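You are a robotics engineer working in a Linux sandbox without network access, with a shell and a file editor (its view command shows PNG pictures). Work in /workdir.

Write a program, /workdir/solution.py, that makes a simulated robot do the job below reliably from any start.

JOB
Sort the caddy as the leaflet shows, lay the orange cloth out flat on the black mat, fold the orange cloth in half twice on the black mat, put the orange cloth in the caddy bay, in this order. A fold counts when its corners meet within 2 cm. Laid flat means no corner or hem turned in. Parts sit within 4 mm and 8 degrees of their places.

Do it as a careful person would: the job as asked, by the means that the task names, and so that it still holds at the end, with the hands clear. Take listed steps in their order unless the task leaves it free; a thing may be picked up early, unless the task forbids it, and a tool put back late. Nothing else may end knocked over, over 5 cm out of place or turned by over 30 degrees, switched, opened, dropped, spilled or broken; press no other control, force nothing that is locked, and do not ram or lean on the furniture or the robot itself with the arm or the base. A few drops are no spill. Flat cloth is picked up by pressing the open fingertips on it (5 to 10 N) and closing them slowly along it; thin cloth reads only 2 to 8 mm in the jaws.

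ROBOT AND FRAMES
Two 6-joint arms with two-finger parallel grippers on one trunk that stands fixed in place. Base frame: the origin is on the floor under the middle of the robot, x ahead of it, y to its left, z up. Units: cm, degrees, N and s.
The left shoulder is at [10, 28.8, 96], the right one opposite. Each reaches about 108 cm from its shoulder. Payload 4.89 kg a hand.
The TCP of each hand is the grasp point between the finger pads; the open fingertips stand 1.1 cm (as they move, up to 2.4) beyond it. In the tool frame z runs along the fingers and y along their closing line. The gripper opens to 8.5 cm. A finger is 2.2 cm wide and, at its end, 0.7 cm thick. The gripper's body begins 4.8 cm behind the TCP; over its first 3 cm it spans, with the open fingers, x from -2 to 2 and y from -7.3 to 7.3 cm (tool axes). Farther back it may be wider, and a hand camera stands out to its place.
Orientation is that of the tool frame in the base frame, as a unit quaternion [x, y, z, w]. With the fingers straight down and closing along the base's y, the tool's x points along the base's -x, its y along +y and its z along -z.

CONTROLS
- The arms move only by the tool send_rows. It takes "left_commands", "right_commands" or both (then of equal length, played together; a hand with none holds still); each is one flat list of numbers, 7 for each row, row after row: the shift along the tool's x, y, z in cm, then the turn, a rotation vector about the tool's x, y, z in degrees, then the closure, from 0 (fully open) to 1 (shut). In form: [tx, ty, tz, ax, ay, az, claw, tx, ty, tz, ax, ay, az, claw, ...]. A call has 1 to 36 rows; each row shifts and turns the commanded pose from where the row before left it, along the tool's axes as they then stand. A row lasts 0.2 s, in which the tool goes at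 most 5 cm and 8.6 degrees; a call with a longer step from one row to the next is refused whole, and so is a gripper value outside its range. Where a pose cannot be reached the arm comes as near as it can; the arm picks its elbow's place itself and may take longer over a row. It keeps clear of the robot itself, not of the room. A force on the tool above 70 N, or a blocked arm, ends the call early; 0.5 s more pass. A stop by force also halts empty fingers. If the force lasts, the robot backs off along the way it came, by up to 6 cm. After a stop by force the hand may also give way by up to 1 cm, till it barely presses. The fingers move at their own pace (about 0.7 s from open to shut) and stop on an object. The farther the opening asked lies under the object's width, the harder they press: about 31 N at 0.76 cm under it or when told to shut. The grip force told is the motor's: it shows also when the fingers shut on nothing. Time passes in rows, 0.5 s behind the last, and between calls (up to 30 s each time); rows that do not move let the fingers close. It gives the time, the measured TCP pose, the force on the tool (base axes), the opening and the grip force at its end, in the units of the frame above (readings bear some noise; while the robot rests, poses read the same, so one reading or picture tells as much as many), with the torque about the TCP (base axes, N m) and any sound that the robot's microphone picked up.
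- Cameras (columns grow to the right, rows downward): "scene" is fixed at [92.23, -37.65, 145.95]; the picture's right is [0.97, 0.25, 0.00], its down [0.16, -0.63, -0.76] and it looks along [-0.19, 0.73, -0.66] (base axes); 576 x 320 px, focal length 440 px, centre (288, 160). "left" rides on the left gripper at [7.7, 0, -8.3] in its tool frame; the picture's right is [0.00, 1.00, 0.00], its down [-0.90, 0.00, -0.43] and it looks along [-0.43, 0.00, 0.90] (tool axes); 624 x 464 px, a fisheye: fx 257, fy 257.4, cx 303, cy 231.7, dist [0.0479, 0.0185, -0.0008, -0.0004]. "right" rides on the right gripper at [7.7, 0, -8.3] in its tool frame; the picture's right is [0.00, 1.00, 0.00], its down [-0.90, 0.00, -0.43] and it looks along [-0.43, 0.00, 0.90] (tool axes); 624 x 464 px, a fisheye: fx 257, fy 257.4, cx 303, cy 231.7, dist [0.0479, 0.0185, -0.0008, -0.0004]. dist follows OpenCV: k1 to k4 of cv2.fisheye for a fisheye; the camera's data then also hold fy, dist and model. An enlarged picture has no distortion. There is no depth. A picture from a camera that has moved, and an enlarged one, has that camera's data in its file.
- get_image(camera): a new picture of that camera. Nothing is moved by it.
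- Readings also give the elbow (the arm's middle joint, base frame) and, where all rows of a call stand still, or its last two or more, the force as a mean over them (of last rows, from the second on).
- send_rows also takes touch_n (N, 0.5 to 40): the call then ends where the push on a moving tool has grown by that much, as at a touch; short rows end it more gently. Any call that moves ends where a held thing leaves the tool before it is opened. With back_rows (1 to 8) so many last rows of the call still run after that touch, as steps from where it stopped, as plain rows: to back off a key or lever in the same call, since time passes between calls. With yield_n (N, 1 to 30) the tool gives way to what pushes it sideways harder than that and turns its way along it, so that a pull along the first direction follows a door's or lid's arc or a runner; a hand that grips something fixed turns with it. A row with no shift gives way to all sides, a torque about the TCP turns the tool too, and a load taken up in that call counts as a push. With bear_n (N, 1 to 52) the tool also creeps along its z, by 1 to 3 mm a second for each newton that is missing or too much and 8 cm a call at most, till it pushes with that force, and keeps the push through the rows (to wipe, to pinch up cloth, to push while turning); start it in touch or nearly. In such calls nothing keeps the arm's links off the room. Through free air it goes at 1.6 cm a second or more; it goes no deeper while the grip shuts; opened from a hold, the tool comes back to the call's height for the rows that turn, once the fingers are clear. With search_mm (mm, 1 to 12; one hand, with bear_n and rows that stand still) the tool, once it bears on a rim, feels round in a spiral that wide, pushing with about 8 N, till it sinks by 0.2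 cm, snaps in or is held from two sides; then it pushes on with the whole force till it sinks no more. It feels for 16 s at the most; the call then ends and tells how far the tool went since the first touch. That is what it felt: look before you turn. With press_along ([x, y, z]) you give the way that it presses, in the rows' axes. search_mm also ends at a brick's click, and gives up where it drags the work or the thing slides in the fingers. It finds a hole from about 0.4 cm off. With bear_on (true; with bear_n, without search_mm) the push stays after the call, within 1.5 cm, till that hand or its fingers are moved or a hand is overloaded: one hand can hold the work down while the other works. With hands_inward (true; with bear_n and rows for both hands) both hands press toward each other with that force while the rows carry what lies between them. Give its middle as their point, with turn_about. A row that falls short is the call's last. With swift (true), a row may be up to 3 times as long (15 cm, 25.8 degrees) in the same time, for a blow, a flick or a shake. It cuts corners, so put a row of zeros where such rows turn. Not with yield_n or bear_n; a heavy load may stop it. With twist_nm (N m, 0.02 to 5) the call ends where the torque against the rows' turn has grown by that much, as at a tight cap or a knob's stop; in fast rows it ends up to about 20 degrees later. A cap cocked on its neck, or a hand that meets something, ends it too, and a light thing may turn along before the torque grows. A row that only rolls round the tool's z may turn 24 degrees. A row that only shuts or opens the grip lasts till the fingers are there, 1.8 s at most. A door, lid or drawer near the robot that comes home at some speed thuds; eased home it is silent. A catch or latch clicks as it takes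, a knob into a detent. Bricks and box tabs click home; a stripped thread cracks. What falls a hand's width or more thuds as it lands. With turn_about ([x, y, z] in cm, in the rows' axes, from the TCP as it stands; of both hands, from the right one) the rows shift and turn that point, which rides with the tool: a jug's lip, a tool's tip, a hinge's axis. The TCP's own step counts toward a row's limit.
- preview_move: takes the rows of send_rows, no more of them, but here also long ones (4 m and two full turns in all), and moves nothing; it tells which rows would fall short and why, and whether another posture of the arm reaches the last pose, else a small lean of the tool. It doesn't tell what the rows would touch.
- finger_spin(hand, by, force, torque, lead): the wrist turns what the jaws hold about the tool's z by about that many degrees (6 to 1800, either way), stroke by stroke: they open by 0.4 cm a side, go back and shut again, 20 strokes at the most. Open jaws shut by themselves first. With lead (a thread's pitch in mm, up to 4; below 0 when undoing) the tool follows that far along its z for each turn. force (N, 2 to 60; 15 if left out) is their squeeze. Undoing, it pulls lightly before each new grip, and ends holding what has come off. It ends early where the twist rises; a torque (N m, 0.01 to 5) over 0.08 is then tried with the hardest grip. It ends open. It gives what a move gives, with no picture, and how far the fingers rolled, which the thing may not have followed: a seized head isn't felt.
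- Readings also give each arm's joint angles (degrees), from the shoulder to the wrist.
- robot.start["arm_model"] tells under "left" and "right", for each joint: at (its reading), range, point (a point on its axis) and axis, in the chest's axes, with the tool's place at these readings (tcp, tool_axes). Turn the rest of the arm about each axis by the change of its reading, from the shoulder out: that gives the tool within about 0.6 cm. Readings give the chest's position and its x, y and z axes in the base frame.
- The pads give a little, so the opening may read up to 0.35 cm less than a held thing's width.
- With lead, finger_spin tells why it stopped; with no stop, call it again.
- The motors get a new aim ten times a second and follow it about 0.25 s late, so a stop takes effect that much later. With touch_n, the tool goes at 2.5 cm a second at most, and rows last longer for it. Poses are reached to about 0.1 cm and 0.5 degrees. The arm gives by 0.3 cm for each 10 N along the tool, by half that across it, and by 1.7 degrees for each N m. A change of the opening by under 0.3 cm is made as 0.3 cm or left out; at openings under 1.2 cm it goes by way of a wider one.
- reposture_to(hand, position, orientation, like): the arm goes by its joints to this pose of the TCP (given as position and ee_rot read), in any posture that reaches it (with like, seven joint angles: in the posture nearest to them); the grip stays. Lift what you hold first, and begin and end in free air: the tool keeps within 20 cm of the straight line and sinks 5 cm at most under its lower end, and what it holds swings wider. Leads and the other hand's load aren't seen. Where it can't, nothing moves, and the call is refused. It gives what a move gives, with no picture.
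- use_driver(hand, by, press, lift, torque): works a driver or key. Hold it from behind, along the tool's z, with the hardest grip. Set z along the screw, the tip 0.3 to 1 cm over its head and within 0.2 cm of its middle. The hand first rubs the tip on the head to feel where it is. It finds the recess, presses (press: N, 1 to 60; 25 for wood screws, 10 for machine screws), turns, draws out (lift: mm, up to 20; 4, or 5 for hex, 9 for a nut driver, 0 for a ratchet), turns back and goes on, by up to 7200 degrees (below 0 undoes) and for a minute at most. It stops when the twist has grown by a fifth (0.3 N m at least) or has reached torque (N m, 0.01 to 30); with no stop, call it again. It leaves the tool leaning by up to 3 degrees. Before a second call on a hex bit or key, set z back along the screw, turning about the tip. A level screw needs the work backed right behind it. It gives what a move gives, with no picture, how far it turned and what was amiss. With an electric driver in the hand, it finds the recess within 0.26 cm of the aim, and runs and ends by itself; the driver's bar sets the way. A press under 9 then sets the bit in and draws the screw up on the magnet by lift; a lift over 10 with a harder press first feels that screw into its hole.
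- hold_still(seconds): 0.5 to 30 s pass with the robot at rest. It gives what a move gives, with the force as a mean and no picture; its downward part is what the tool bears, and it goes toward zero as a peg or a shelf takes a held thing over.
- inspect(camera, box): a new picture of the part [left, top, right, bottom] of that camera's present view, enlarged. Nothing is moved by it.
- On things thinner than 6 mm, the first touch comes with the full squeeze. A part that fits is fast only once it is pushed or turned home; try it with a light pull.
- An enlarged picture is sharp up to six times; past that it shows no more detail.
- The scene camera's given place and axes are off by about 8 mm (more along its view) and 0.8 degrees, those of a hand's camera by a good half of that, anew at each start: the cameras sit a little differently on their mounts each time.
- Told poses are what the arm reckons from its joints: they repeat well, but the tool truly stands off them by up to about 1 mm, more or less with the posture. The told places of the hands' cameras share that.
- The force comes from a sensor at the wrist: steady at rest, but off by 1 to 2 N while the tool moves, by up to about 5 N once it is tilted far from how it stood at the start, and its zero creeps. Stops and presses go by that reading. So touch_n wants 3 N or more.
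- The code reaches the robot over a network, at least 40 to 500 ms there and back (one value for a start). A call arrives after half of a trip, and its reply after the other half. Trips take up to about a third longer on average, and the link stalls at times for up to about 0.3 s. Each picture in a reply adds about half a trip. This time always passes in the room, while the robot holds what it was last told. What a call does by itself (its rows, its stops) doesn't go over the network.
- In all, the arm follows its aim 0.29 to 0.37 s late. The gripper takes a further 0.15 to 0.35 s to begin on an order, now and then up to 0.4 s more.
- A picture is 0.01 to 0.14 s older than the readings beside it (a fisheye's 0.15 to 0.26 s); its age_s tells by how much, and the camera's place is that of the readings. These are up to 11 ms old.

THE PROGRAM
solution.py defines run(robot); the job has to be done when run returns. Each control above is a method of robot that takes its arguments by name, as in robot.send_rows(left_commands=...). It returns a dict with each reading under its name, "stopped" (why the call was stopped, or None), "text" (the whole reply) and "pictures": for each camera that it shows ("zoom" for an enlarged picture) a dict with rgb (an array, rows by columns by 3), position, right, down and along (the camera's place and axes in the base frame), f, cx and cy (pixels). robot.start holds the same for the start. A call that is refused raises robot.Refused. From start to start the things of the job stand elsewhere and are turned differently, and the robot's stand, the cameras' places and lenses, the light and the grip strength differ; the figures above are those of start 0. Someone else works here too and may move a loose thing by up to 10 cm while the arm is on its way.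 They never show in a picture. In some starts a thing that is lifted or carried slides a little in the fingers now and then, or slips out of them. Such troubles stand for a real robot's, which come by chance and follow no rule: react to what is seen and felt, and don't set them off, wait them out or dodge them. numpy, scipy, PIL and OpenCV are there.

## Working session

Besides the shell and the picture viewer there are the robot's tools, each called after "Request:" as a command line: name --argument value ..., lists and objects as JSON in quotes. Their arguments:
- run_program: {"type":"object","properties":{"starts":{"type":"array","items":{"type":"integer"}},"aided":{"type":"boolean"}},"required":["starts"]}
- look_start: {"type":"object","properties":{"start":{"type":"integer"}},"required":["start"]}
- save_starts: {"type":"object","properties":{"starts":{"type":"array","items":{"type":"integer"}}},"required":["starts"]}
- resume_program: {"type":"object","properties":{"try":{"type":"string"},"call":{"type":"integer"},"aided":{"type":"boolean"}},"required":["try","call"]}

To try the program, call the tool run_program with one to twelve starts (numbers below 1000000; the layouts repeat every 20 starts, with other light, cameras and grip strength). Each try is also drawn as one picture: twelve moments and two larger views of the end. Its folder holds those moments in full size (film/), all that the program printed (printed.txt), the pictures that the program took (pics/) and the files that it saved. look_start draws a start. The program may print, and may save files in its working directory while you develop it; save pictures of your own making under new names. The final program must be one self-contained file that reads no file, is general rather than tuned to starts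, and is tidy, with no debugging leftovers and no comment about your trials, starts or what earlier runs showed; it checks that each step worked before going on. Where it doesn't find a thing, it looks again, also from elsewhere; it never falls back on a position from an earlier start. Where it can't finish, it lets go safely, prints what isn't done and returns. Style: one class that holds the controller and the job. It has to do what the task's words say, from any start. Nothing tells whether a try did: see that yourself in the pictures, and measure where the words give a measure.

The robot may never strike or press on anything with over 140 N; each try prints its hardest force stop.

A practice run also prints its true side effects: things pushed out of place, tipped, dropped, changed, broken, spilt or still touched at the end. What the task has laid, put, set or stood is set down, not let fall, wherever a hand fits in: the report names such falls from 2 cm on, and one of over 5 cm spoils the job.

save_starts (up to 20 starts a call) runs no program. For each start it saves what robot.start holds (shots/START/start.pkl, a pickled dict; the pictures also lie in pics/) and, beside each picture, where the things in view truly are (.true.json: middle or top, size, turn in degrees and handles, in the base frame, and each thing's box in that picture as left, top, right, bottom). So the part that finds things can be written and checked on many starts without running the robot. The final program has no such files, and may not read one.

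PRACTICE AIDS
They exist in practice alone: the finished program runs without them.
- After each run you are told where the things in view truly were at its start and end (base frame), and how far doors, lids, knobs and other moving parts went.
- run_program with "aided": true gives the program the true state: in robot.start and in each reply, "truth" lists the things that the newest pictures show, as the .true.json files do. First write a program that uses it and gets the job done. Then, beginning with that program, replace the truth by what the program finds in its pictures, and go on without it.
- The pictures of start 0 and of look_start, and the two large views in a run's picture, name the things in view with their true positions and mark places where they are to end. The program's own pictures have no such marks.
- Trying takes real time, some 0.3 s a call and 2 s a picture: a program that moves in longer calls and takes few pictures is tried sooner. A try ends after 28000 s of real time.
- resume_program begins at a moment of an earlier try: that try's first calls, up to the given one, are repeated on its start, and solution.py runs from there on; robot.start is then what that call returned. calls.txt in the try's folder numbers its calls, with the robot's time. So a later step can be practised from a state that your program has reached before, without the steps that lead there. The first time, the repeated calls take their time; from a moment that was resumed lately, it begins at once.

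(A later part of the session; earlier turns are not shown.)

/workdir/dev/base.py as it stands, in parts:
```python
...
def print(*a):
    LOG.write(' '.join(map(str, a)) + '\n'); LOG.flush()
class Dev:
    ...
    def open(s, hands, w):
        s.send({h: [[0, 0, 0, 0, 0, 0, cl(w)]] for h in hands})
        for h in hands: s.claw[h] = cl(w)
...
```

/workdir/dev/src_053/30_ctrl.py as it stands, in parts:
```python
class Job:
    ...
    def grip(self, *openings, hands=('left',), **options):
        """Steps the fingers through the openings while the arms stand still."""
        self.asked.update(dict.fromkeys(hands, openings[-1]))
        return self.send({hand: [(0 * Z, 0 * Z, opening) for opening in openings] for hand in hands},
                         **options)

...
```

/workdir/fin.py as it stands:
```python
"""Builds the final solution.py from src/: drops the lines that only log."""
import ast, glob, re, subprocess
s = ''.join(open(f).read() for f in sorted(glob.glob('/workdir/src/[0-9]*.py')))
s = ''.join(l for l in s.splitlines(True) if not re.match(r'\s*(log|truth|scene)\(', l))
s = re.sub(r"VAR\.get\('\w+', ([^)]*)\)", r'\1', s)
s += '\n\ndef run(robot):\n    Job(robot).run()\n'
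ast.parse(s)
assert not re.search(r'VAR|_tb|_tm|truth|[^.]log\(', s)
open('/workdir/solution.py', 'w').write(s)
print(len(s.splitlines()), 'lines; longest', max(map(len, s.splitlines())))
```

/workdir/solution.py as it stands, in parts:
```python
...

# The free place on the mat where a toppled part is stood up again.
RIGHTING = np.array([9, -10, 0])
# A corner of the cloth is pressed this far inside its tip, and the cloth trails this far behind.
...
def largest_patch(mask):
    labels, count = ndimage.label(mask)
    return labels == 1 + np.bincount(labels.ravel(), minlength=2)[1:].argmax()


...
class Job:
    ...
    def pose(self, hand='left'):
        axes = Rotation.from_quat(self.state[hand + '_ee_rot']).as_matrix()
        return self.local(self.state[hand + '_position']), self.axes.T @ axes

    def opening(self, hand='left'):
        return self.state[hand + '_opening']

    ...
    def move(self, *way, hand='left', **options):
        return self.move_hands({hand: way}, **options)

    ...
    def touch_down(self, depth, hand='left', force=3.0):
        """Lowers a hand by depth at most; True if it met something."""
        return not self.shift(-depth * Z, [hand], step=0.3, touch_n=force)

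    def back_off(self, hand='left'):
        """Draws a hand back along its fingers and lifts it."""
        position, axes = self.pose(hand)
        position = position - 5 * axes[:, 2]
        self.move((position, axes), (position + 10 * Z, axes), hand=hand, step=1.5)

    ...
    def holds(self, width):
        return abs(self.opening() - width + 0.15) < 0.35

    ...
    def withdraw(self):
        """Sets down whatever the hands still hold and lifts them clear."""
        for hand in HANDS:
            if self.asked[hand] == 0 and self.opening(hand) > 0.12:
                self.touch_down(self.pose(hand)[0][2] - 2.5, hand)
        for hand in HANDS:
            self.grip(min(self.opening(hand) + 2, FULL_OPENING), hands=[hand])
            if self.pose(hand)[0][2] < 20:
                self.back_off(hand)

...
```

```bash
cd /workdir; python3 fin.py; awk 'length>110 {print FILENAME": "FNR": "length}' solution.py; cat > /tmp/lint.py <<'E'
import ast,re,collections
s=open('/workdir/solution.py').read(); t=ast.parse(s)
names=collections.Counter(re.findall(r'[A-Za-z_]\w*',s))
for n in ast.walk(t):
    if isinstance(n,ast.FunctionDef):
        if names[n.name]<2 and n.name!='__init__': print('unused fn',n.name)
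        st={x.id for x in ast.walk(n) if isinstance(x,ast.Name) and isinstance(x.ctx,ast.Store)}|{a.arg for a in n.args.args}
        ld={x.id for x in ast.walk(n) if isinstance(x,ast.Name) and isinstance(x.ctx,ast.Load)}
        if st-ld-{'_','self'}: print(n.name,'unused',st-ld-{'_','self'})
for n in t.body:
    if isinstance(n,ast.Assign):
        for x in ast.walk(n.targets[0]):
            if isinstance(x,ast.Name) and names[x.id]<2: print('unused const',x.id)
for a in set(re.findall(r'self\.(\w+) =',s)):
    if len(re.findall(r'self\.'+a+r'\b',s))<2: print('attr',a)
E
python3 /tmp/lint.py; sed -n '/# ---* caddy/,/# ---* handling cloth/p' solution.py | sed -n '95,330p'
```

```text
1325 lines; longest 118
solution.py: 239: 118
solution.py: 293: 111
solution.py: 346: 114
solution.py: 359: 114
solution.py: 625: 111
solution.py: 644: 111
solution.py: 745: 112
solution.py: 833: 113
solution.py: 849: 111
solution.py: 898: 113
solution.py: 980: 112
solution.py: 1005: 118
solution.py: 1025: 116
solution.py: 1054: 111
solution.py: 1069: 111
solution.py: 1086: 112
solution.py: 1099: 113
solution.py: 1100: 111
solution.py: 1160: 117
solution.py: 1184: 118
solution.py: 1227: 115
solution.py: 1228: 117
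solution.py: 1253: 115
solution.py: 1257: 111
largest_patch unused {'count'}
is_black unused {'places'}
is_lined unused {'places'}
in_block unused {'rgb'}
        return [self.foot_at(place) for place, _ in patches
                if self.off_bay(place) < 13 and place[1] > self.table_edge][:4]

    def find_part(self, part, foot):
        """Where a part stands, seen from straight above a rough place: its foot and yaw, or None."""
        for _ in range(3):
            view = self.look_down(foot, 24, 5.5)
            rim, yaw, score = match_outline(view, foot + part.rim * Z, part.size, 2.5, 25,
                                            range(0, 180, 4) if len(part.size) > 1 else [0],
                                            partial(may_stand, part), 0.03)
            if score < (0.3 if part.lid else 0.42):
                return None
            foot = rim - part.rim * Z
            if span(foot - view.origin) < 1.0:
                break
        return (foot, yaw) if len(part.size) == 1 or score > 0.72 else None

    def find_lying(self, part, foot):
        """A toppled part near a rough place: its base's middle, the way to its top and its width; or None."""
        if part.lid:
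            return None
        width, thickness = part.size[0], part.size[-1]
        for _ in range(2):
            view = self.look_down(foot, 24, 7)
            rgb, places = plan(view, foot + thickness / 2 * len(part.size) * Z, 6.5, 16)
            mask = ndimage.binary_closing(has_colour(rgb, part), iterations=3)
            patch = places[largest_patch(ndimage.binary_opening(mask, iterations=3))]
            if len(patch) < 600:
                return None
            middle, size, yaw = cv2.minAreaRect(patch[:, :2].astype(np.float32))
            foot = self.foot_at(np.r_[middle, 0])
        if min(size) < np.mean(part.size):
            size = np.multiply(size, 1 - (width - thickness) / (view.origin - patch[0])[2])
            width, thickness = thickness, width
        if abs(min(size) - width) > 0.5 or not 3.8 < max(size) < part.height + 0.8:
            return None
        axis = spin(yaw) @ (X if size[0] > size[1] else Y)
        across = patch[np.argsort(patch @ axis)] @ np.cross(Z, axis)
        taper = np.ptp(across[:120]) - np.ptp(across[-120:])
        axis *= np.copysign(1, taper if len(part.size) == 1 else axis[1])
        return foot - max(size) / 2 * axis + thickness / 2 * Z, axis, width

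    def is_seated(self, part):
        """Whether a part is seen standing in its hole."""
        if part not in self.holes:
            return False
        middle, yaw = self.holes[part]
        seen = self.find_part(part, middle - HOLE_DEPTH * Z)
        if seen is None or span(seen[0] - middle) > 0.35:
            return False
        self.places[part] = seen
        return len(part.size) == 1 or abs(wrap(seen[1] - yaw, 180)) < 8

    # ------------------------------------------------------------ sorting

    def clearance(self, points, part):
        """The least distance of points from the other parts."""
        gaps = [np.maximum(outside(points, foot, yaw, other.size), points[..., 2] - foot[2] - other.height).min()
                for other, (foot, yaw) in self.places.items() if other != part]
        return min(gaps, default=np.inf)

    def plan_grip(self, part, start, goal):
        """The grip with the most room at both places: the TCP from the foot, axes, turn and width."""
        is_round = len(part.size) == 1
        turn = 0.0 if is_round else wrap(goal[1] - start[1], 180)
        yaws = np.arange(0, 360, 15) if is_round else start[1] + np.arange(0, 360, 90)
        options = []
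        for yaw, pitch in itertools.product(yaws, (-12, -20, -26, -33)):
            width = part.size[-1 if abs(wrap(yaw - start[1], 180)) < 45 else 0]
            axes = attitude(yaw, pitch)
            tip = max(HOLE_DEPTH + 0.45, part.rim - 2.4) * Z
            offset = tip - axes[:, 2] * finger_length(width) + 1.1 * abs(axes[2, 0]) * Z
            offset -= level(offset) * 0.25
            room = min(self.clearance(foot + (offset + hand_shape(width + gap) @ axes.T) @ spin(angle).T, part)
                       for foot, angle, gap in ((start[0], 0, 1.4), (goal[0], turn, 0.7)))
            merit = min(room, 0.7) - abs(wrap(yaw - 180)) / 400 - abs(pitch + 24) / 200
            options.append((merit, offset, axes, width))
        for merit, offset, axes, width in sorted(options, key=lambda option: -option[0]):
            if self.can_follow(*((foot + spin(angle) @ offset + rise * Z, spin(angle) @ axes)
                                 for foot, angle in ((start[0], 0), (goal[0], turn)) for rise in (0, 5))):
                return offset, axes, turn, width
        raise RuntimeError('the %s is out of reach' % part.name)

    def settle(self, position, axes):
        """Moves to a pose and trims off what the arm missed it by."""
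        self.move((position, axes), step=1.5)
        for _ in range(2):
            if self.miss(position) > 0.03:
                self.move((position, axes))

    def holds(self, width):
        return abs(self.opening() - width + 0.15) < 0.35

    def seat(self, end, axes, width):
        """Lowers the held part into its hole, feeling round if it meets the rim; True once it is in."""
        ahead, above = unit(level(axes[:, 0])), HOLE_DEPTH + 1.1
        for along, across in ((-0.06, 0), (-0.2, 0), (0.08, 0), (-0.06, 0.12), (-0.06, -0.12), (-0.35, 0),
                              (0.22, 0), (-0.5, 0), (0.36, 0)):
            aim = end + along * ahead + across * axes[:, 1]
            self.settle(aim + above * Z, axes)
            if not self.holds(width):
                break
            self.move((aim - 0.5 * Z, axes), step=0.2, touch_n=4)
            height = self.pose()[0][2] - end[2]
            if height < 1.1:
                return True
            above = max(height, HOLE_DEPTH) + 0.4
            self.shift((above - height) * Z, step=0.5)
        return False

    def move_part(self, part, start, goal):
        """Takes a part from start to its hole; one that will not go in is put back."""
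        offset, axes, turn, width = self.plan_grip(part, start, goal)
        position, rise = start[0] + offset, (part.height - offset[2] + 2.8) * Z
        self.travel(position + rise, axes, width + 1.4, height=max(13, position[2] + rise[2]))
        if self.move((position, axes), step=0.5, touch_n=5):
            self.settle(position, axes)
            self.grip(width - 0.8)
            self.grip(0)
        if self.holds(width):
            offset = self.pose()[0] - start[0]
            offset -= axes[:, 1] * (offset @ axes[:, 1])
            load = np.vstack([offset + hand_shape(width) @ axes.T, outline(part.size, 16)[0] @ spin(start[1]).T])
            for height in np.arange(CADDY_TOP + 1.1, 11, 0.5):
                way = np.linspace(level(start[0]), level(goal[0]), 25) + height * Z
                if self.clearance(way[:, None] + load, part) > 0.5:
                    break
            turned, end = spin(turn) @ axes, goal[0] + spin(turn) @ offset
            route = (way[0] + offset, axes), (end + (height - goal[0][2]) * Z, turned)
            self.move(*route, step=2)
            if self.holds(width) and not self.seat(end, turned, width) and self.holds(width):
                self.move(*route[::-1], step=2)
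                self.move((position - 0.3 * Z, axes), step=0.3, touch_n=4)
        self.grip(max(width + 0.7, self.opening()))
        self.shift(rise, step=1.5)

    def stand_up(self, part, base, axis, width):
        """Lays a toppled part on the mat, where the hand has room to lean, or tips it upright there."""
        tipping = span(base - RIGHTING) < 5 and axis[1] > 0.8
        foot = self.foot_at(base + part.rim / 2 * axis)
        leans = [(0, -55)] if tipping else itertools.product((0, 180), (0, -20))
        options = []
        for (about, pitch), share in itertools.product(leans, (0.4, 0.6, 0.8)):
            axes = attitude(heading(axis) + about, pitch)
            position = tcp_over(foot + (share - 0.5) * part.rim * axis + 0.25 * Z, axes, width)
            hand = position + hand_shape(width + 0.8) @ axes.T
            walls = np.max([-self.off_bay(hand), self.off_caddy(hand), hand[:, 2] - CADDY_TOP], axis=0).min()
            room = min(self.clearance(hand, part), walls, 0.5)
            if room > -0.2 and self.can_follow((position, axes), (position + 13 * Z, axes)):
                options.append((room - abs((position - base) @ axis - part.height / 2) / 4, position, axes))
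        if not options:
            return self.draw_clear(foot + 2 * (base - foot)[2] * Z)
        _, position, axes = max(options, key=lambda option: option[0])
        self.travel(position + 5 * Z, axes, width + 0.8)
        self.touch_down(5, force=5)
        self.grip(width - 0.8)
        self.grip(0)
        if self.holds(width):
            turn = Rotation.from_euler('zx', [90 - heading(axis), 90 * tipping], degrees=True).as_matrix()
            end = RIGHTING + turn @ (self.pose()[0] - base) + (0 if tipping else (base - foot)[2]) * Z
            self.travel(end + 6 * Z, turn @ axes, height=16)
            if self.holds(width):
                self.touch_down(7)
        self.grip(width + 1.2)
        self.back_off()

    def draw_clear(self, top):
        """Presses on the top of a lying part and draws it a little way toward the bay's middle."""
        way = unit(level(self.bay - top))
        position, axes = self.reach_over('left', top - 0.6 * way + Z, wrap(heading(way) - 90, 180) + 90)
        self.travel(position, axes, 0)
        if self.touch_down(1.8):
            self.move((self.pose()[0] + 3 * way, axes), step=0.3, bear_n=3)
        self.shift(3 * Z, step=0.5)

    def sort_part(self, part, others):
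        """Puts a part into its hole, mindful of the other loose ones; True once it is seen there."""
        for attempt in range(7):
            view = self.view_caddy()
            for other in others:
                for foot in self.spot_part(view, other)[:1]:
                    self.places[other] = foot, self.bay_yaw
            feet = self.spot_part(view, part)
            if attempt:
                feet += self.spot_part(self.look_down(self.bay + 9 * spin(100 * attempt) @ X, 40, 30), part)
                lying = next(filter(None, (self.find_lying(part, foot) for foot in feet[:2])), None)
                if lying:
                    self.stand_up(part, *lying)
                    continue
            goal = self.find_hole(part)
            start = next(filter(None, (self.find_part(part, foot) for foot in feet)), None) if goal else None
            if start:
                self.move_part(part, start, goal)
            if self.is_seated(part):
                return True
        return False

    # ------------------------------------------------------------ handling cloth
```

View /workdir/runs/053_start50/film.png

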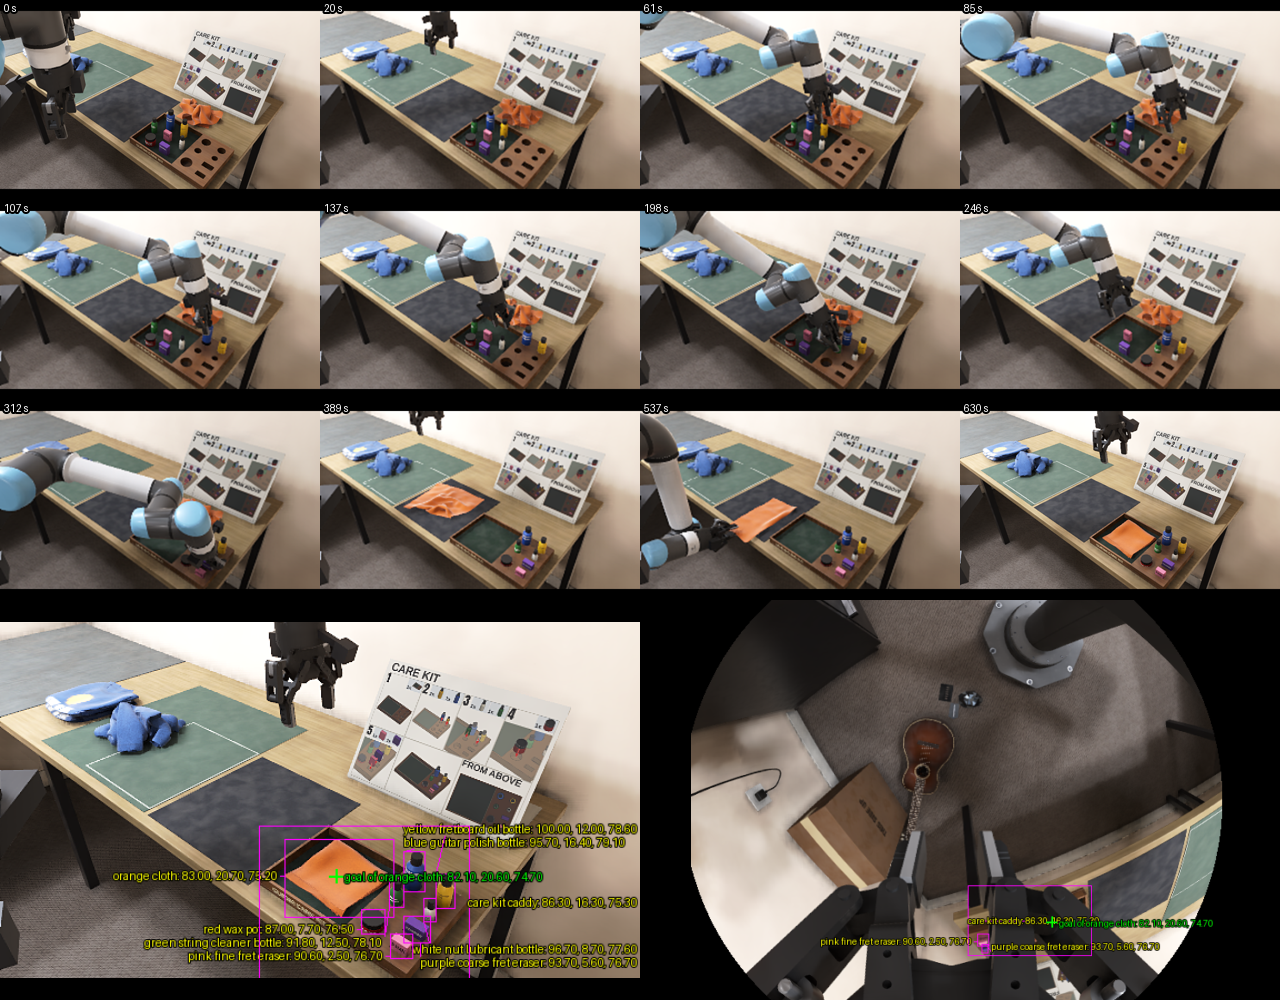

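```bash
cd /workdir; cat > /tmp/ed6.py <<'E'
def rep(a,b):
    global s
    assert s.count(a)==1,(s.count(a),a)
    s=s.replace(a,b)
F={n:open('/workdir/src/%s.py'%n).read() for n in ('00_head','10_geom','30_ctrl','50_sort','60_cloth')}
s=F['00_head']
rep('''# The free place on the mat where a toppled part is stood up again.
''','''# From above, a toppled part's colour runs longer than this. It is stood up again at a free place on the mat.
LYING_LENGTH = 3.8
''')
F['00_head']=s; s=F['10_geom']
rep("    labels, count = ndimage.label(mask)\n    return labels ==","    labels, _ = ndimage.label(mask)\n    return labels ==")
F['10_geom']=s; s=F['30_ctrl']
rep('''    def back_off(''','''    def set_down(self, hand='left'):
        """Lowers what the shut fingers hold, if anything, till it rests."""
        if self.asked[hand] == 0 and self.opening(hand) > 0.12:
            self.touch_down(self.pose(hand)[0][2] - 2, hand)

    def back_off(''')
F['30_ctrl']=s; s=F['50_sort']
rep("not 3.8 < max(size)","not LYING_LENGTH < max(size)")
rep('''        if min(size) < np.mean(part.size):
''','''        if min(size) < np.mean(part.size):
            # It lies on its narrow face, so its top is nearer the camera.
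''')
rep('''            if self.holds(width):
                self.touch_down(7)
''','''            self.set_down()
''')
rep('''                self.move((position - 0.3 * Z, axes), step=0.3, touch_n=4)
''','''                self.move((position - 0.3 * Z, axes), step=0.3, touch_n=4)
            if not self.holds(width):
                self.set_down()
''')
F['50_sort']=s; s=F['60_cloth']
rep('''            if self.asked[hand] == 0 and self.opening(hand) > 0.12:
                self.touch_down(self.pose(hand)[0][2] - 2.5, hand)
''','''            self.set_down(hand)
''')
F['60_cloth']=s
for n,s in F.items(): open('/workdir/src/%s.py'%n,'w').write(s)
E
python3 /tmp/ed6.py && python3 fin.py && python3 /tmp/lint.py; grep -n -A22 "if self.holds(width):" solution.py | head -24
```

```text
1332 lines; longest 118
is_black unused {'places'}
is_lined unused {'places'}
in_block unused {'rgb'}
902:        if self.holds(width):
903-            offset = self.pose()[0] - start[0]
904-            offset -= axes[:, 1] * (offset @ axes[:, 1])
905-            load = np.vstack([offset + hand_shape(width) @ axes.T, outline(part.size, 16)[0] @ spin(start[1]).T])
906-            for height in np.arange(CADDY_TOP + 1.1, 11, 0.5):
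907-                way = np.linspace(level(start[0]), level(goal[0]), 25) + height * Z
908-                if self.clearance(way[:, None] + load, part) > 0.5:
909-                    break
910-            turned, end = spin(turn) @ axes, goal[0] + spin(turn) @ offset
911-            route = (way[0] + offset, axes), (end + (height - goal[0][2]) * Z, turned)
912-            self.move(*route, step=2)
913-            if self.holds(width) and not self.seat(end, turned, width) and self.holds(width):
914-                self.move(*route[::-1], step=2)
915-                self.move((position - 0.3 * Z, axes), step=0.3, touch_n=4)
916-            if not self.holds(width):
917-                self.set_down()
918-        self.grip(max(width + 0.7, self.opening()))
919-        self.shift(rise, step=1.5)
920-
921-    def stand_up(self, part, base, axis, width):
922-        """Lays a toppled part on the mat, where the hand has room to lean, or tips it upright there."""
923-        tipping = span(base - RIGHTING) < 5 and axis[1] > 0.8
924-        foot = self.foot_at(base + part.rim / 2 * axis)
--
```

```bash
cd /workdir; grep -h -A3 "held thing left" runs/0[2-5]*/log.txt | grep -E "^(carried|lost)" | cut -c1-60 | head -30; grep -h "^lost" runs/0[2-5]*/log.txt | head
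```

```text
carried 5.5 0.0 [0.8, 0.9, 2.0]
carried 3.5 2.05 [-0.3, -0.5, 0.0]
carried 5.5 1.61 [0.4, -0.9, -1.5]
carried 5.0 0.44 [0.1, -1.1, 0.6]
carried 3.5 0.0 [-0.5, 0.3, 0.7]
carried 5.5 0.0 [-1.5, -0.3, 1.1]
carried 3.5 0.0 [-0.3, 1.5, -0.7]
carried 5.0 0.0 [0.6, -0.7, -0.3]
carried 3.5 0.0 [0.2, -1.6, -1.5]
carried 3.5 0.0 [0.9, -0.6, -0.7]
carried 3.5 0.0 [-0.1, -0.2, -0.1]
```

```bash
cd /workdir; python3 - <<'E'
p='/workdir/src/30_ctrl.py'; s=open(p).read()
a='''        if self.asked[hand] == 0 and self.opening(hand) > 0.12:
            self.touch_down(self.pose(hand)[0][2] - 2, hand)
'''
b='''        if self.asked[hand] == 0:
            self.grip(0, hands=[hand])
            if self.opening(hand) > 0.12:
                self.touch_down(self.pose(hand)[0][2] - 2, hand)
'''
assert s.count(a)==1; open(p,'w').write(s.replace(a,b))
E
python3 fin.py; cp -r src dev/src_054; cp solution.py dev/final_054.py
```

```text
1334 lines; longest 118
```

Request:
run_program --starts '[52,53,54,55,56,57,58,59,60,61]'

```text
start 52: the program ran to its end; ended at 686 s after 355 calls; force stops 0; side effects: none; picture: runs/054_start52/film.png
truly, at the start (base frame, cm): blue guitar polish bottle middle [83.8, 27.0, 79.1], turned -45.0 degrees; yellow fretboard oil bottle middle [88.5, 22.3, 78.6], turned -45.0 degrees; green string cleaner bottle middle [77.4, 25.3, 78.1], turned -45.0 degrees; white nut lubricant bottle middle [86.8, 15.9, 77.6], turned -45.0 degrees; red wax pot middle [75.7, 18.9, 76.5], turned -45.0 degrees; purple coarse fret eraser middle [80.4, 14.2, 76.7], turned -45.0 degrees; pink fine fret eraser middle [82.1, 20.6, 76.7], turned -45.0 degrees; orange cloth middle [96.6, 35.7, 75.6], its own corners [[96.6, 45.8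, 74.1], [87.1, 35.0, 74.1], [99.2, 26.5, 74.1], [108.1, 36.4, 74.2]], 32% lying open; black mat top [66.5, 44.6, 74.2], turned -45.0 degrees; caddy bay top [82.1, 20.6, 74.7], turned -45.0 degrees
truly, at the end (base frame, cm): blue guitar polish bottle middle [95.7, 16.4, 79.1], turned -45.0 degrees; yellow fretboard oil bottle middle [100.0, 12.1, 78.6], turned -45.0 degrees; green string cleaner bottle middle [91.8, 12.5, 78.1], turned -46.0 degrees; white nut lubricant bottle middle [96.7, 8.7, 77.6], turned -45.0 degrees; red wax pot middle [87.0, 7.8, 76.5], turned -46.0 degrees; purple coarse fret eraser middle [93.7, 5.6, 76.7], turned -45.0 degrees; pink fine fret eraser middle [90.6, 2.5, 76.7], turned -45.0 degrees; orange cloth middle [82.9, 20.5, 75.1], its own corners [[83.3, 10.6, 75.0], [83.7, 11.4, 75.7], [83.1, 11.6, 74.8], [83.3, 11.2, 74.9]], 27% lying open; black mat top [66.5, 44.6, 74.2], turned -45.0 degrees; caddy bay top [82.1, 20.6, 74.7], turned -45.0 degrees; care kit caddy middle [86.3, 16.4, 75.3], turned -45.0 degrees
The caddy is sorted, and the folded cloth lies in its bay.

start 53: the program ran to its end; ended at 781 s after 367 calls; force stops 0; side effects: none; picture: runs/054_start53/film.png
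truly, at the start (base frame, cm): blue guitar polish bottle middle [83.8, 27.0, 79.1], turned -45.0 degrees; yellow fretboard oil bottle middle [88.5, 22.3, 78.6], turned -45.0 degrees; green string cleaner bottle middle [77.4, 25.3, 78.1], turned -45.0 degrees; white nut lubricant bottle middle [86.8, 15.9, 77.6], turned -45.0 degrees; red wax pot middle [75.7, 18.9, 76.5], turned -45.0 degrees; purple coarse fret eraser middle [80.4, 14.2, 76.7], turned -45.0 degrees; pink fine fret eraser middle [82.1, 20.6, 76.7], turned -45.0 degrees; orange cloth middle [96.6, 35.7, 75.6], its own corners [[96.6, 45.8, 74.1], [87.1, 35.0, 74.1], [99.2, 26.5, 74.1], [108.1, 36.4, 74.2]], 32% lying open; black mat top [66.5, 44.6, 74.2], turned -45.0 degrees; caddy bay top [82.1, 20.6, 74.7], turned -45.0 degrees
truly, at the end (base frame, cm): blue guitar polish bottle middle [95.6, 16.4, 79.1], turned -44.0 degrees; yellow fretboard oil bottle middle [100.0, 11.9, 78.6], turned -45.0 degrees; green string cleaner bottle middle [91.8, 12.6, 78.1], turned -44.0 degrees; white nut lubricant bottle middle [96.7, 8.7, 77.6], turned -46.0 degrees; red wax pot middle [87.0, 7.8, 76.5], turned -45.0 degrees; purple coarse fret eraser middle [93.6, 5.7, 76.7], turned -45.0 degrees; pink fine fret eraser middle [90.6, 2.5, 76.7], turned -45.0 degrees; orange cloth middle [83.0, 20.7, 75.2], its own corners [[82.4, 11.0, 75.0], [82.4, 12.0, 75.5], [82.4, 11.6, 74.8], [82.7, 11.5, 74.9]], 27% lying open; black mat top [66.5, 44.6, 74.2], turned -45.0 degrees; caddy bay top [82.1, 20.6, 74.7], turned -45.0 degrees; care kit caddy middle [86.3, 16.4, 75.3], turned -45.0 degrees
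The caddy is sorted, and the folded cloth lies in its bay.

start 54: the program ran to its end; ended at 1361 s after 649 calls; force stops 0; side effects: none; picture: runs/054_start54/film.png
truly, at the start (base frame, cm): blue guitar polish bottle middle [83.8, 27.0, 79.1], turned -45.0 degrees; yellow fretboard oil bottle middle [88.5, 22.3, 78.6], turned -45.0 degrees; green string cleaner bottle middle [77.4, 25.2, 78.1], turned -45.0 degrees; white nut lubricant bottle middle [86.8, 15.9, 77.6], turned -45.0 degrees; red wax pot middle [75.7, 18.9, 76.5], turned -45.0 degrees; purple coarse fret eraser middle [80.4, 14.2, 76.7], turned -45.0 degrees; pink fine fret eraser middle [82.1, 20.6, 76.7], turned -45.0 degrees; orange cloth middle [96.6, 35.7, 75.6], its own corners [[96.6, 45.8, 74.1], [87.1, 35.0, 74.1], [99.2, 26.5, 74.1], [108.1, 36.4, 74.2]], 32% lying open; black mat top [66.5, 44.6, 74.2], turned -45.0 degrees; caddy bay top [82.1, 20.6, 74.7], turned -45.0 degrees
truly, at the end (base frame, cm): blue guitar polish bottle middle [95.6, 16.3, 79.1], turned -45.0 degrees; yellow fretboard oil bottle middle [100.0, 12.0, 78.6], turned -45.0 degrees; green string cleaner bottle middle [91.8, 12.6, 78.1], turned -45.0 degrees; white nut lubricant bottle middle [96.7, 8.7, 77.6], turned -46.0 degrees; red wax pot middle [87.0, 7.7, 76.5], turned -45.0 degrees; purple coarse fret eraser middle [93.7, 5.5, 76.7], turned -44.0 degrees; pink fine fret eraser middle [90.6, 2.5, 76.7], turned -45.0 degrees; orange cloth middle [65.7, 46.9, 74.5], its own corners [[46.6, 44.5, 75.1], [65.3, 31.5, 75.3], [84.1, 49.3, 74.3], [66.5, 63.2, 74.4]], 92% lying open; black mat top [66.5, 44.6, 74.2], turned -45.0 degrees; caddy bay top [82.1, 20.6, 74.7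], turned -45.0 degrees
Stopped: the cloth would not lie flat. Not done: lay the cloth flat, fold the cloth twice, put the cloth in the bay.

start 55: the program ran to its end; ended at 855 s after 382 calls; force stops 0; side effects: none; picture: runs/054_start55/film.png
truly, at the start (base frame, cm): blue guitar polish bottle middle [83.8, 27.0, 79.1], turned -45.0 degrees; yellow fretboard oil bottle middle [88.5, 22.3, 78.6], turned -45.0 degrees; green string cleaner bottle middle [77.4, 25.3, 78.1], turned -45.0 degrees; white nut lubricant bottle middle [86.8, 15.9, 77.6], turned -45.0 degrees; red wax pot middle [75.7, 18.9, 76.5], turned -45.0 degrees; purple coarse fret eraser middle [80.4, 14.2, 76.7], turned -45.0 degrees; pink fine fret eraser middle [82.1, 20.6, 76.7], turned -45.0 degrees; orange cloth middle [96.6, 35.7, 75.6], its own corners [[96.6, 45.8, 74.1], [87.1, 35.0, 74.1], [99.2, 26.5, 74.1], [108.1, 36.4, 74.2]], 32% lying open; black mat top [66.5, 44.6, 74.2], turned -45.0 degrees; caddy bay top [82.1, 20.6, 74.7], turned -45.0 degrees
truly, at the end (base frame, cm): blue guitar polish bottle middle [95.6, 16.4, 79.1], turned -45.0 degrees; yellow fretboard oil bottle middle [100.0, 11.9, 78.6], turned -45.0 degrees; green string cleaner bottle middle [91.7, 12.5, 78.1], turned -45.0 degrees; white nut lubricant bottle middle [96.8, 8.7, 77.6], turned -45.0 degrees; red wax pot middle [86.9, 7.7, 76.5], turned -45.0 degrees; purple coarse fret eraser middle [93.8, 5.6, 76.7], turned -45.0 degrees; pink fine fret eraser middle [90.5, 2.5, 76.7], turned -45.0 degrees; orange cloth middle [83.2, 20.9, 75.1], its own corners [[82.9, 11.1, 75.0], [83.3, 11.8, 75.8], [82.6, 11.8, 74.8], [82.9, 11.7, 74.9]], 27% lying open; black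 mat top [66.5, 44.6, 74.2], turned -45.0 degrees; caddy bay top [82.1, 20.6, 74.7], turned -45.0 degrees; care kit caddy middle [86.3, 16.4, 75.3], turned -45.0 degrees
The caddy is sorted, and the folded cloth lies in its bay.

start 56: the program ran to its end; ended at 677 s after 356 calls; force stops 0; side effects: none; picture: runs/054_start56/film.png
truly, at the start (base frame, cm): blue guitar polish bottle middle [83.8, 27.0, 79.1], turned -45.0 degrees; yellow fretboard oil bottle middle [88.5, 22.3, 78.6], turned -45.0 degrees; green string cleaner bottle middle [77.4, 25.2, 78.1], turned -45.0 degrees; white nut lubricant bottle middle [86.8, 15.9, 77.6], turned -45.0 degrees; red wax pot middle [75.7, 18.9, 76.5], turned -45.0 degrees; purple coarse fret eraser middle [80.4, 14.2, 76.7], turned -45.0 degrees; pink fine fret eraser middle [82.1, 20.6, 76.7], turned -45.0 degrees; orange cloth middle [96.6, 35.7, 75.6], its own corners [[96.6, 45.8, 74.1], [87.1, 35.0, 74.1], [99.2, 26.5, 74.1], [108.1, 36.4, 74.2]], 32% lying open; black mat top [66.5, 44.6, 74.2], turned -45.0 degrees; caddy bay top [82.1, 20.6, 74.7], turned -45.0 degrees
truly, at the end (base frame, cm): blue guitar polish bottle middle [95.6, 16.3, 79.1], turned -45.0 degrees; yellow fretboard oil bottle middle [100.0, 12.0, 78.6], turned -45.0 degrees; green string cleaner bottle middle [91.8, 12.6, 78.1], turned -45.0 degrees; white nut lubricant bottle middle [96.8, 8.7, 77.6], turned -45.0 degrees; red wax pot middle [87.0, 7.7, 76.5], turned -45.0 degrees; purple coarse fret eraser middle [93.6, 5.6, 76.7], turned -45.0 degrees; pink fine fret eraser middle [90.6, 2.4, 76.7], turned -45.0 degrees; orange cloth middle [83.0, 20.8, 75.1], its own corners [[82.2, 10.9,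 75.1], [82.7, 11.5, 75.7], [81.7, 11.8, 74.8], [81.9, 11.6, 75.0]], 28% lying open; black mat top [66.5, 44.6, 74.2], turned -45.0 degrees; caddy bay top [82.1, 20.6, 74.7], turned -45.0 degrees; care kit caddy middle [86.3, 16.3, 75.3], turned -45.0 degrees
The caddy is sorted, and the folded cloth lies in its bay.

start 57: the program ran to its end; ended at 718 s after 359 calls; force stops 0; side effects: none; picture: runs/054_start57/film.png
truly, at the start (base frame, cm): blue guitar polish bottle middle [83.8, 27.0, 79.1], turned -45.0 degrees; yellow fretboard oil bottle middle [88.5, 22.3, 78.6], turned -45.0 degrees; green string cleaner bottle middle [77.4, 25.2, 78.1], turned -45.0 degrees; white nut lubricant bottle middle [86.8, 15.9, 77.6], turned -45.0 degrees; red wax pot middle [75.7, 18.9, 76.5], turned -45.0 degrees; purple coarse fret eraser middle [80.4, 14.2, 76.7], turned -45.0 degrees; pink fine fret eraser middle [82.1, 20.6, 76.7], turned -45.0 degrees; orange cloth middle [96.6, 35.7, 75.6], its own corners [[96.6, 45.8, 74.1], [87.1, 35.0, 74.1], [99.2, 26.5, 74.1], [108.1, 36.4, 74.2]], 32% lying open; black mat top [66.5, 44.6, 74.2], turned -45.0 degrees; caddy bay top [82.1, 20.6, 74.7], turned -45.0 degrees; care kit caddy middle [86.3, 16.3, 75.3], turned -45.0 degrees
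truly, at the end (base frame, cm): blue guitar polish bottle middle [95.7, 16.4, 79.1], turned -45.0 degrees; yellow fretboard oil bottle middle [99.9, 12.0, 78.6], turned -45.0 degrees; green string cleaner bottle middle [91.7, 12.5, 78.1], turned -46.0 degrees; white nut lubricant bottle middle [96.8, 8.7, 77.6], turned -45.0 degrees; red wax pot middle [87.0, 7.8, 76.5], turned -45.0 degrees; purple coarse fret eraser middle [93.7, 5.5, 76.7], turned -45.0 degrees; pink fine fret eraser middle [90.5, 2.5, 76.7], turned -45.0 degrees; orange cloth middle [83.2, 20.7, 75.2], its own corners [[82.8, 11.1, 75.0], [83.0, 11.7, 75.8], [82.3, 11.6, 74.8], [82.6, 11.6, 74.9]], 28% lying open; black mat top [66.5, 44.6, 74.2], turned -45.0 degrees; caddy bay top [82.1, 20.6, 74.7], turned -45.0 degrees; care kit caddy middle [86.3, 16.3, 75.3], turned -45.0 degrees
The caddy is sorted, and the folded cloth lies in its bay.

start 58: the program ran to its end; ended at 681 s after 356 calls; force stops 0; side effects: none; picture: runs/054_start58/film.png
truly, at the start (base frame, cm): blue guitar polish bottle middle [83.8, 27.0, 79.1], turned -45.0 degrees; yellow fretboard oil bottle middle [88.5, 22.3, 78.6], turned -45.0 degrees; green string cleaner bottle middle [77.4, 25.3, 78.1], turned -45.0 degrees; white nut lubricant bottle middle [86.8, 15.9, 77.6], turned -45.0 degrees; red wax pot middle [75.7, 18.9, 76.5], turned -45.0 degrees; purple coarse fret eraser middle [80.4, 14.2, 76.7], turned -45.0 degrees; pink fine fret eraser middle [82.1, 20.6, 76.7], turned -45.0 degrees; orange cloth middle [96.6, 35.7, 75.6], its own corners [[96.6, 45.8, 74.1], [87.1, 35.0, 74.1], [99.2, 26.5, 74.1], [108.1, 36.4, 74.2]], 32% lying open; black mat top [66.5, 44.6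, 74.2], turned -45.0 degrees; caddy bay top [82.1, 20.6, 74.7], turned -45.0 degrees; care kit caddy middle [86.3, 16.4, 75.3], turned -45.0 degrees
truly, at the end (base frame, cm): blue guitar polish bottle middle [95.6, 16.3, 79.1], turned -46.0 degrees; yellow fretboard oil bottle middle [100.0, 11.9, 78.6], turned -45.0 degrees; green string cleaner bottle middle [91.7, 12.5, 78.1], turned -45.0 degrees; white nut lubricant bottle middle [96.8, 8.6, 77.6], turned -46.0 degrees; red wax pot middle [86.9, 7.7, 76.5], turned -45.0 degrees; purple coarse fret eraser middle [93.8, 5.6, 76.7], turned -45.0 degrees; pink fine fret eraser middle [90.6, 2.6, 76.7], turned -45.0 degrees; orange cloth middle [83.0, 20.7, 75.1], its own corners [[83.6, 10.9, 75.0], [83.9, 11.6, 75.7], [83.4, 11.8, 74.8], [83.6, 11.7, 74.9]], 28% lying open; black mat top [66.5, 44.6, 74.2], turned -45.0 degrees; caddy bay top [82.1, 20.6, 74.7], turned -45.0 degrees; care kit caddy middle [86.3, 16.4, 75.3], turned -45.0 degrees
The caddy is sorted, and the folded cloth lies in its bay.

start 59: the program ran to its end; ended at 817 s after 373 calls; force stops 0; side effects: none; picture: runs/054_start59/film.png
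truly, at the start (base frame, cm): blue guitar polish bottle middle [83.8, 27.0, 79.1], turned -45.0 degrees; yellow fretboard oil bottle middle [88.5, 22.3, 78.6], turned -45.0 degrees; green string cleaner bottle middle [77.4, 25.2, 78.1], turned -45.0 degrees; white nut lubricant bottle middle [86.8, 15.9, 77.6], turned -45.0 degrees; red wax pot middle [75.7, 18.9, 76.5], turned -45.0 degrees; purple coarse fret eraser middle [80.4, 14.2, 76.7], turned -45.0 degrees; pink fine fret eraser middle [82.1, 20.6, 76.7], turned -45.0 degrees; orange cloth middle [96.6, 35.7, 75.6], its own corners [[96.6, 45.8, 74.1], [87.1, 35.0, 74.1], [99.2, 26.5, 74.1], [108.1, 36.4, 74.2]], 32% lying open; black mat top [66.5, 44.6, 74.2], turned -45.0 degrees; caddy bay top [82.1, 20.6, 74.7], turned -45.0 degrees
truly, at the end (base frame, cm): blue guitar polish bottle middle [95.6, 16.4, 79.1], turned -45.0 degrees; yellow fretboard oil bottle middle [100.0, 11.9, 78.6], turned -45.0 degrees; green string cleaner bottle middle [91.7, 12.5, 78.1], turned -45.0 degrees; white nut lubricant bottle middle [96.7, 8.7, 77.6], turned -45.0 degrees; red wax pot middle [87.0, 7.7, 76.5], turned -45.0 degrees; purple coarse fret eraser middle [93.6, 5.6, 76.7], turned -45.0 degrees; pink fine fret eraser middle [90.5, 2.4, 76.7], turned -45.0 degrees; orange cloth middle [83.2, 20.8, 75.2], its own corners [[82.9, 11.1, 75.0], [83.3, 11.7, 75.7], [82.5, 11.8, 74.8], [82.5, 11.4, 74.9]], 27% lying open; black mat top [66.5, 44.6, 74.2], turned -45.0 degrees; caddy bay top [82.1, 20.6, 74.7], turned -45.0 degrees; care kit caddy middle [86.3, 16.3, 75.3], turned -45.0 degrees
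The caddy is sorted, and the folded cloth lies in its bay.

start 60: the program ran to its end; ended at 676 s after 366 calls; force stops 0; side effects: none; picture: runs/054_start60/film.png
truly, at the start (base frame, cm): blue guitar polish bottle middle [83.8, 27.0, 79.1], turned -45.0 degrees; yellow fretboard oil bottle middle [88.5, 22.3, 78.6], turned -45.0 degrees; green string cleaner bottle middle [77.4, 25.3, 78.1], turned -45.0 degrees; white nut lubricant bottle middle [86.8, 15.9, 77.6], turned -45.0 degrees; red wax pot middle [75.7, 18.9, 76.5], turned -45.0 degrees; purple coarse fret eraser middle [80.4, 14.2, 76.7], turned -45.0 degrees; pink fine fret eraser middle [82.1, 20.6, 76.7], turned -45.0 degrees; orange cloth middle [96.6, 35.7, 75.6], its own corners [[96.6, 45.8, 74.1], [87.1, 35.0, 74.1], [99.2, 26.5, 74.1], [108.1, 36.4, 74.2]], 32% lying open; black mat top [66.5, 44.6, 74.2], turned -45.0 degrees; caddy bay top [82.1, 20.6, 74.7], turned -45.0 degrees
truly, at the end (base frame, cm): blue guitar polish bottle middle [95.6, 16.4, 79.1], turned -45.0 degrees; yellow fretboard oil bottle middle [100.1, 12.0, 78.6], turned -45.0 degrees; green string cleaner bottle middle [91.8, 12.6, 78.1], turned -45.0 degrees; white nut lubricant bottle middle [96.7, 8.7, 77.6], turned -45.0 degrees; red wax pot middle [87.1, 7.7, 76.5], turned -45.0 degrees; purple coarse fret eraser middle [93.6, 5.6, 76.7], turned -45.0 degrees; pink fine fret eraser middle [90.6, 2.5, 76.7], turned -45.0 degrees; orange cloth middle [82.9, 20.7, 75.1], its own corners [[82.4, 10.9, 75.1], [82.8, 11.6, 75.8], [82.0, 11.6, 74.8], [82.1, 11.3, 74.9]], 28% lying open; black mat top [66.5, 44.6, 74.2], turned -45.0 degrees; caddy bay top [82.1, 20.6, 74.7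], turned -45.0 degrees; care kit caddy middle [86.3, 16.4, 75.3], turned -45.0 degrees
The caddy is sorted, and the folded cloth lies in its bay.

start 61: the program ran to its end; ended at 714 s after 358 calls; force stops 0; side effects: none; picture: runs/054_start61/film.png
truly, at the start (base frame, cm): blue guitar polish bottle middle [83.8, 27.0, 79.1], turned -45.0 degrees; yellow fretboard oil bottle middle [88.5, 22.3, 78.6], turned -45.0 degrees; green string cleaner bottle middle [77.4, 25.3, 78.1], turned -45.0 degrees; white nut lubricant bottle middle [86.8, 15.9, 77.6], turned -45.0 degrees; red wax pot middle [75.7, 18.9, 76.5], turned -45.0 degrees; purple coarse fret eraser middle [80.4, 14.2, 76.7], turned -45.0 degrees; pink fine fret eraser middle [82.1, 20.6, 76.7], turned -45.0 degrees; orange cloth middle [96.6, 35.7, 75.6], its own corners [[96.6, 45.8, 74.1], [87.1, 35.0, 74.1], [99.2, 26.5, 74.1], [108.1, 36.4, 74.2]], 32% lying open; black mat top [66.5, 44.6, 74.2], turned -45.0 degrees; caddy bay top [82.1, 20.6, 74.7], turned -45.0 degrees
truly, at the end (base frame, cm): blue guitar polish bottle middle [95.5, 16.4, 79.1], turned -45.0 degrees; yellow fretboard oil bottle middle [100.0, 11.9, 78.6], turned -46.0 degrees; green string cleaner bottle middle [91.7, 12.5, 78.1], turned -44.0 degrees; white nut lubricant bottle middle [96.8, 8.7, 77.6], turned -45.0 degrees; red wax pot middle [86.9, 7.7, 76.5], turned -45.0 degrees; purple coarse fret eraser middle [93.7, 5.6, 76.7], turned -45.0 degrees; pink fine fret eraser middle [90.5, 2.5, 76.7], turned -45.0 degrees; orange cloth middle [83.1, 20.7, 75.1], its own corners [[83.3, 11.1, 75.0], [83.5, 11.7, 75.7], [82.8, 11.6, 74.8], [83.0, 11.6, 74.9]], 27% lying open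; black mat top [66.5, 44.6, 74.2], turned -45.0 degrees; caddy bay top [82.1, 20.6, 74.7], turned -45.0 degrees; care kit caddy middle [86.3, 16.4, 75.3], turned -45.0 degrees
The caddy is sorted, and the folded cloth lies in its bay.
```

```bash
cd /workdir; ls runs/054_start54; ls runs/054_start54/pics | wc -l; ls runs/054_start54/pics | tail -100 | head -20; grep -n inspect runs/054_start54/calls.txt | tail -45 | tr '\n' ' '
```

```text
calls.txt
film
film.png
pics
printed.txt
solution.py
180
251_zoom.json
251_zoom.png
255_zoom.json
255_zoom.png
258_zoom.json
258_zoom.png
261_zoom.json
261_zoom.png
264_zoom.json
264_zoom.png
267_zoom.json
267_zoom.png
270_zoom.json
270_zoom.png
273_zoom.json
273_zoom.png
277_zoom.json
277_zoom.png
285_zoom.json
285_zoom.png
230:230 368.4 s inspect 233:233 371.2 s inspect 236:236 375.1 s inspect 239:239 380.8 s inspect 247:247 395.3 s inspect 256:256 423.3 s inspect 264:264 439.0 s inspect 272:272 453.6 s inspect 280:280 472.8 s inspect 288:288 490.8 s inspect 296:296 506.5 s inspect 316:316 566.5 s inspect 324:324 585.1 s inspect 332:332 599.8 s inspect 340:340 614.1 s inspect 348:348 632.5 s inspect 356:356 647.7 s inspect 359:359 650.7 s inspect 367:367 664.6 s inspect 387:387 723.6 s inspect 395:395 742.8 s inspect 403:403 762.1 s inspect 411:411 777.1 s inspect 419:419 791.4 s inspect 439:439 853.9 s inspect 447:447 872.1 s inspect 455:455 887.4 s inspect 463:463 901.8 s inspect 471:471 919.4 s inspect 491:491 979.7 s inspect 499:499 998.5 s inspect 507:507 1013.8 s inspect 515:515 1028.4 s inspect 523:523 1046.2 s inspect 543:543 1109.1 s inspect 551:551 1127.7 s inspect 559:559 1142.9 s inspect 567:567 1157.7 s inspect 575:575 1175.5 s inspect 595:595 1235.5 s inspect 603:603 1254.0 s inspect 611:611 1269.2 s inspect 619:619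 1283.9 s inspect 627:627 1299.3 s inspect 647:647 1357.9 s inspect 
```

```bash
cd /workdir; cat > /tmp/mp.py <<'E'
import sys,glob,cv2,numpy as np,os
d=sys.argv[1]; lo,n,cols,W=map(int,sys.argv[2:6])
fs=sorted(glob.glob(d+'/pics/*_zoom.png'),key=lambda f:int(os.path.basename(f).split('_')[0]))
fs=[f for f in fs if int(os.path.basename(f).split('_')[0])>=lo][:n]
ims=[]
for f in fs:
    im=cv2.resize(cv2.imread(f),(W,W),interpolation=cv2.INTER_AREA); cv2.putText(im,os.path.basename(f)[:3],(3,16),0,0.6,(0,255,255),2); ims.append(im)
ims+=[np.zeros((W,W,3),np.uint8)]*(-len(ims)%cols)
cv2.imwrite('/workdir/v/m.png',np.vstack([np.hstack(ims[i:i+cols]) for i in range(0,len(ims),cols)]))
print([os.path.basename(f)[:3] for f in fs])
E
ls runs/054_start54/pics/*.png | sed 's/.*\///; s/_zoom.png//' | tr '\n' ' '; python3 /tmp/mp.py runs/054_start54 277 24 6 260
```

```text
000_left.png 000_right.png 000_scene.png 002_scene.png 006 010 014 017 021 025 029 032 036 040 044 047 069 072 076 079 100 104 107 111 134 137 141 144 163 167 170 173 192 195 198 202 220 224 227 230 251 255 258 261 264 267 270 273 277 285 295 304 313 321 330 339 361 369 378 386 395 403 406 415 436 445 453 462 470 491 500 508 516 525 546 554 563 571 579 600 608 617 625 633 654 662 671 679 687 708 ['277', '285', '295', '304', '313', '321', '330', '339', '361', '369', '378', '386', '395', '403', '406', '415', '436', '445', '453', '462', '470', '491', '500', '508']
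```

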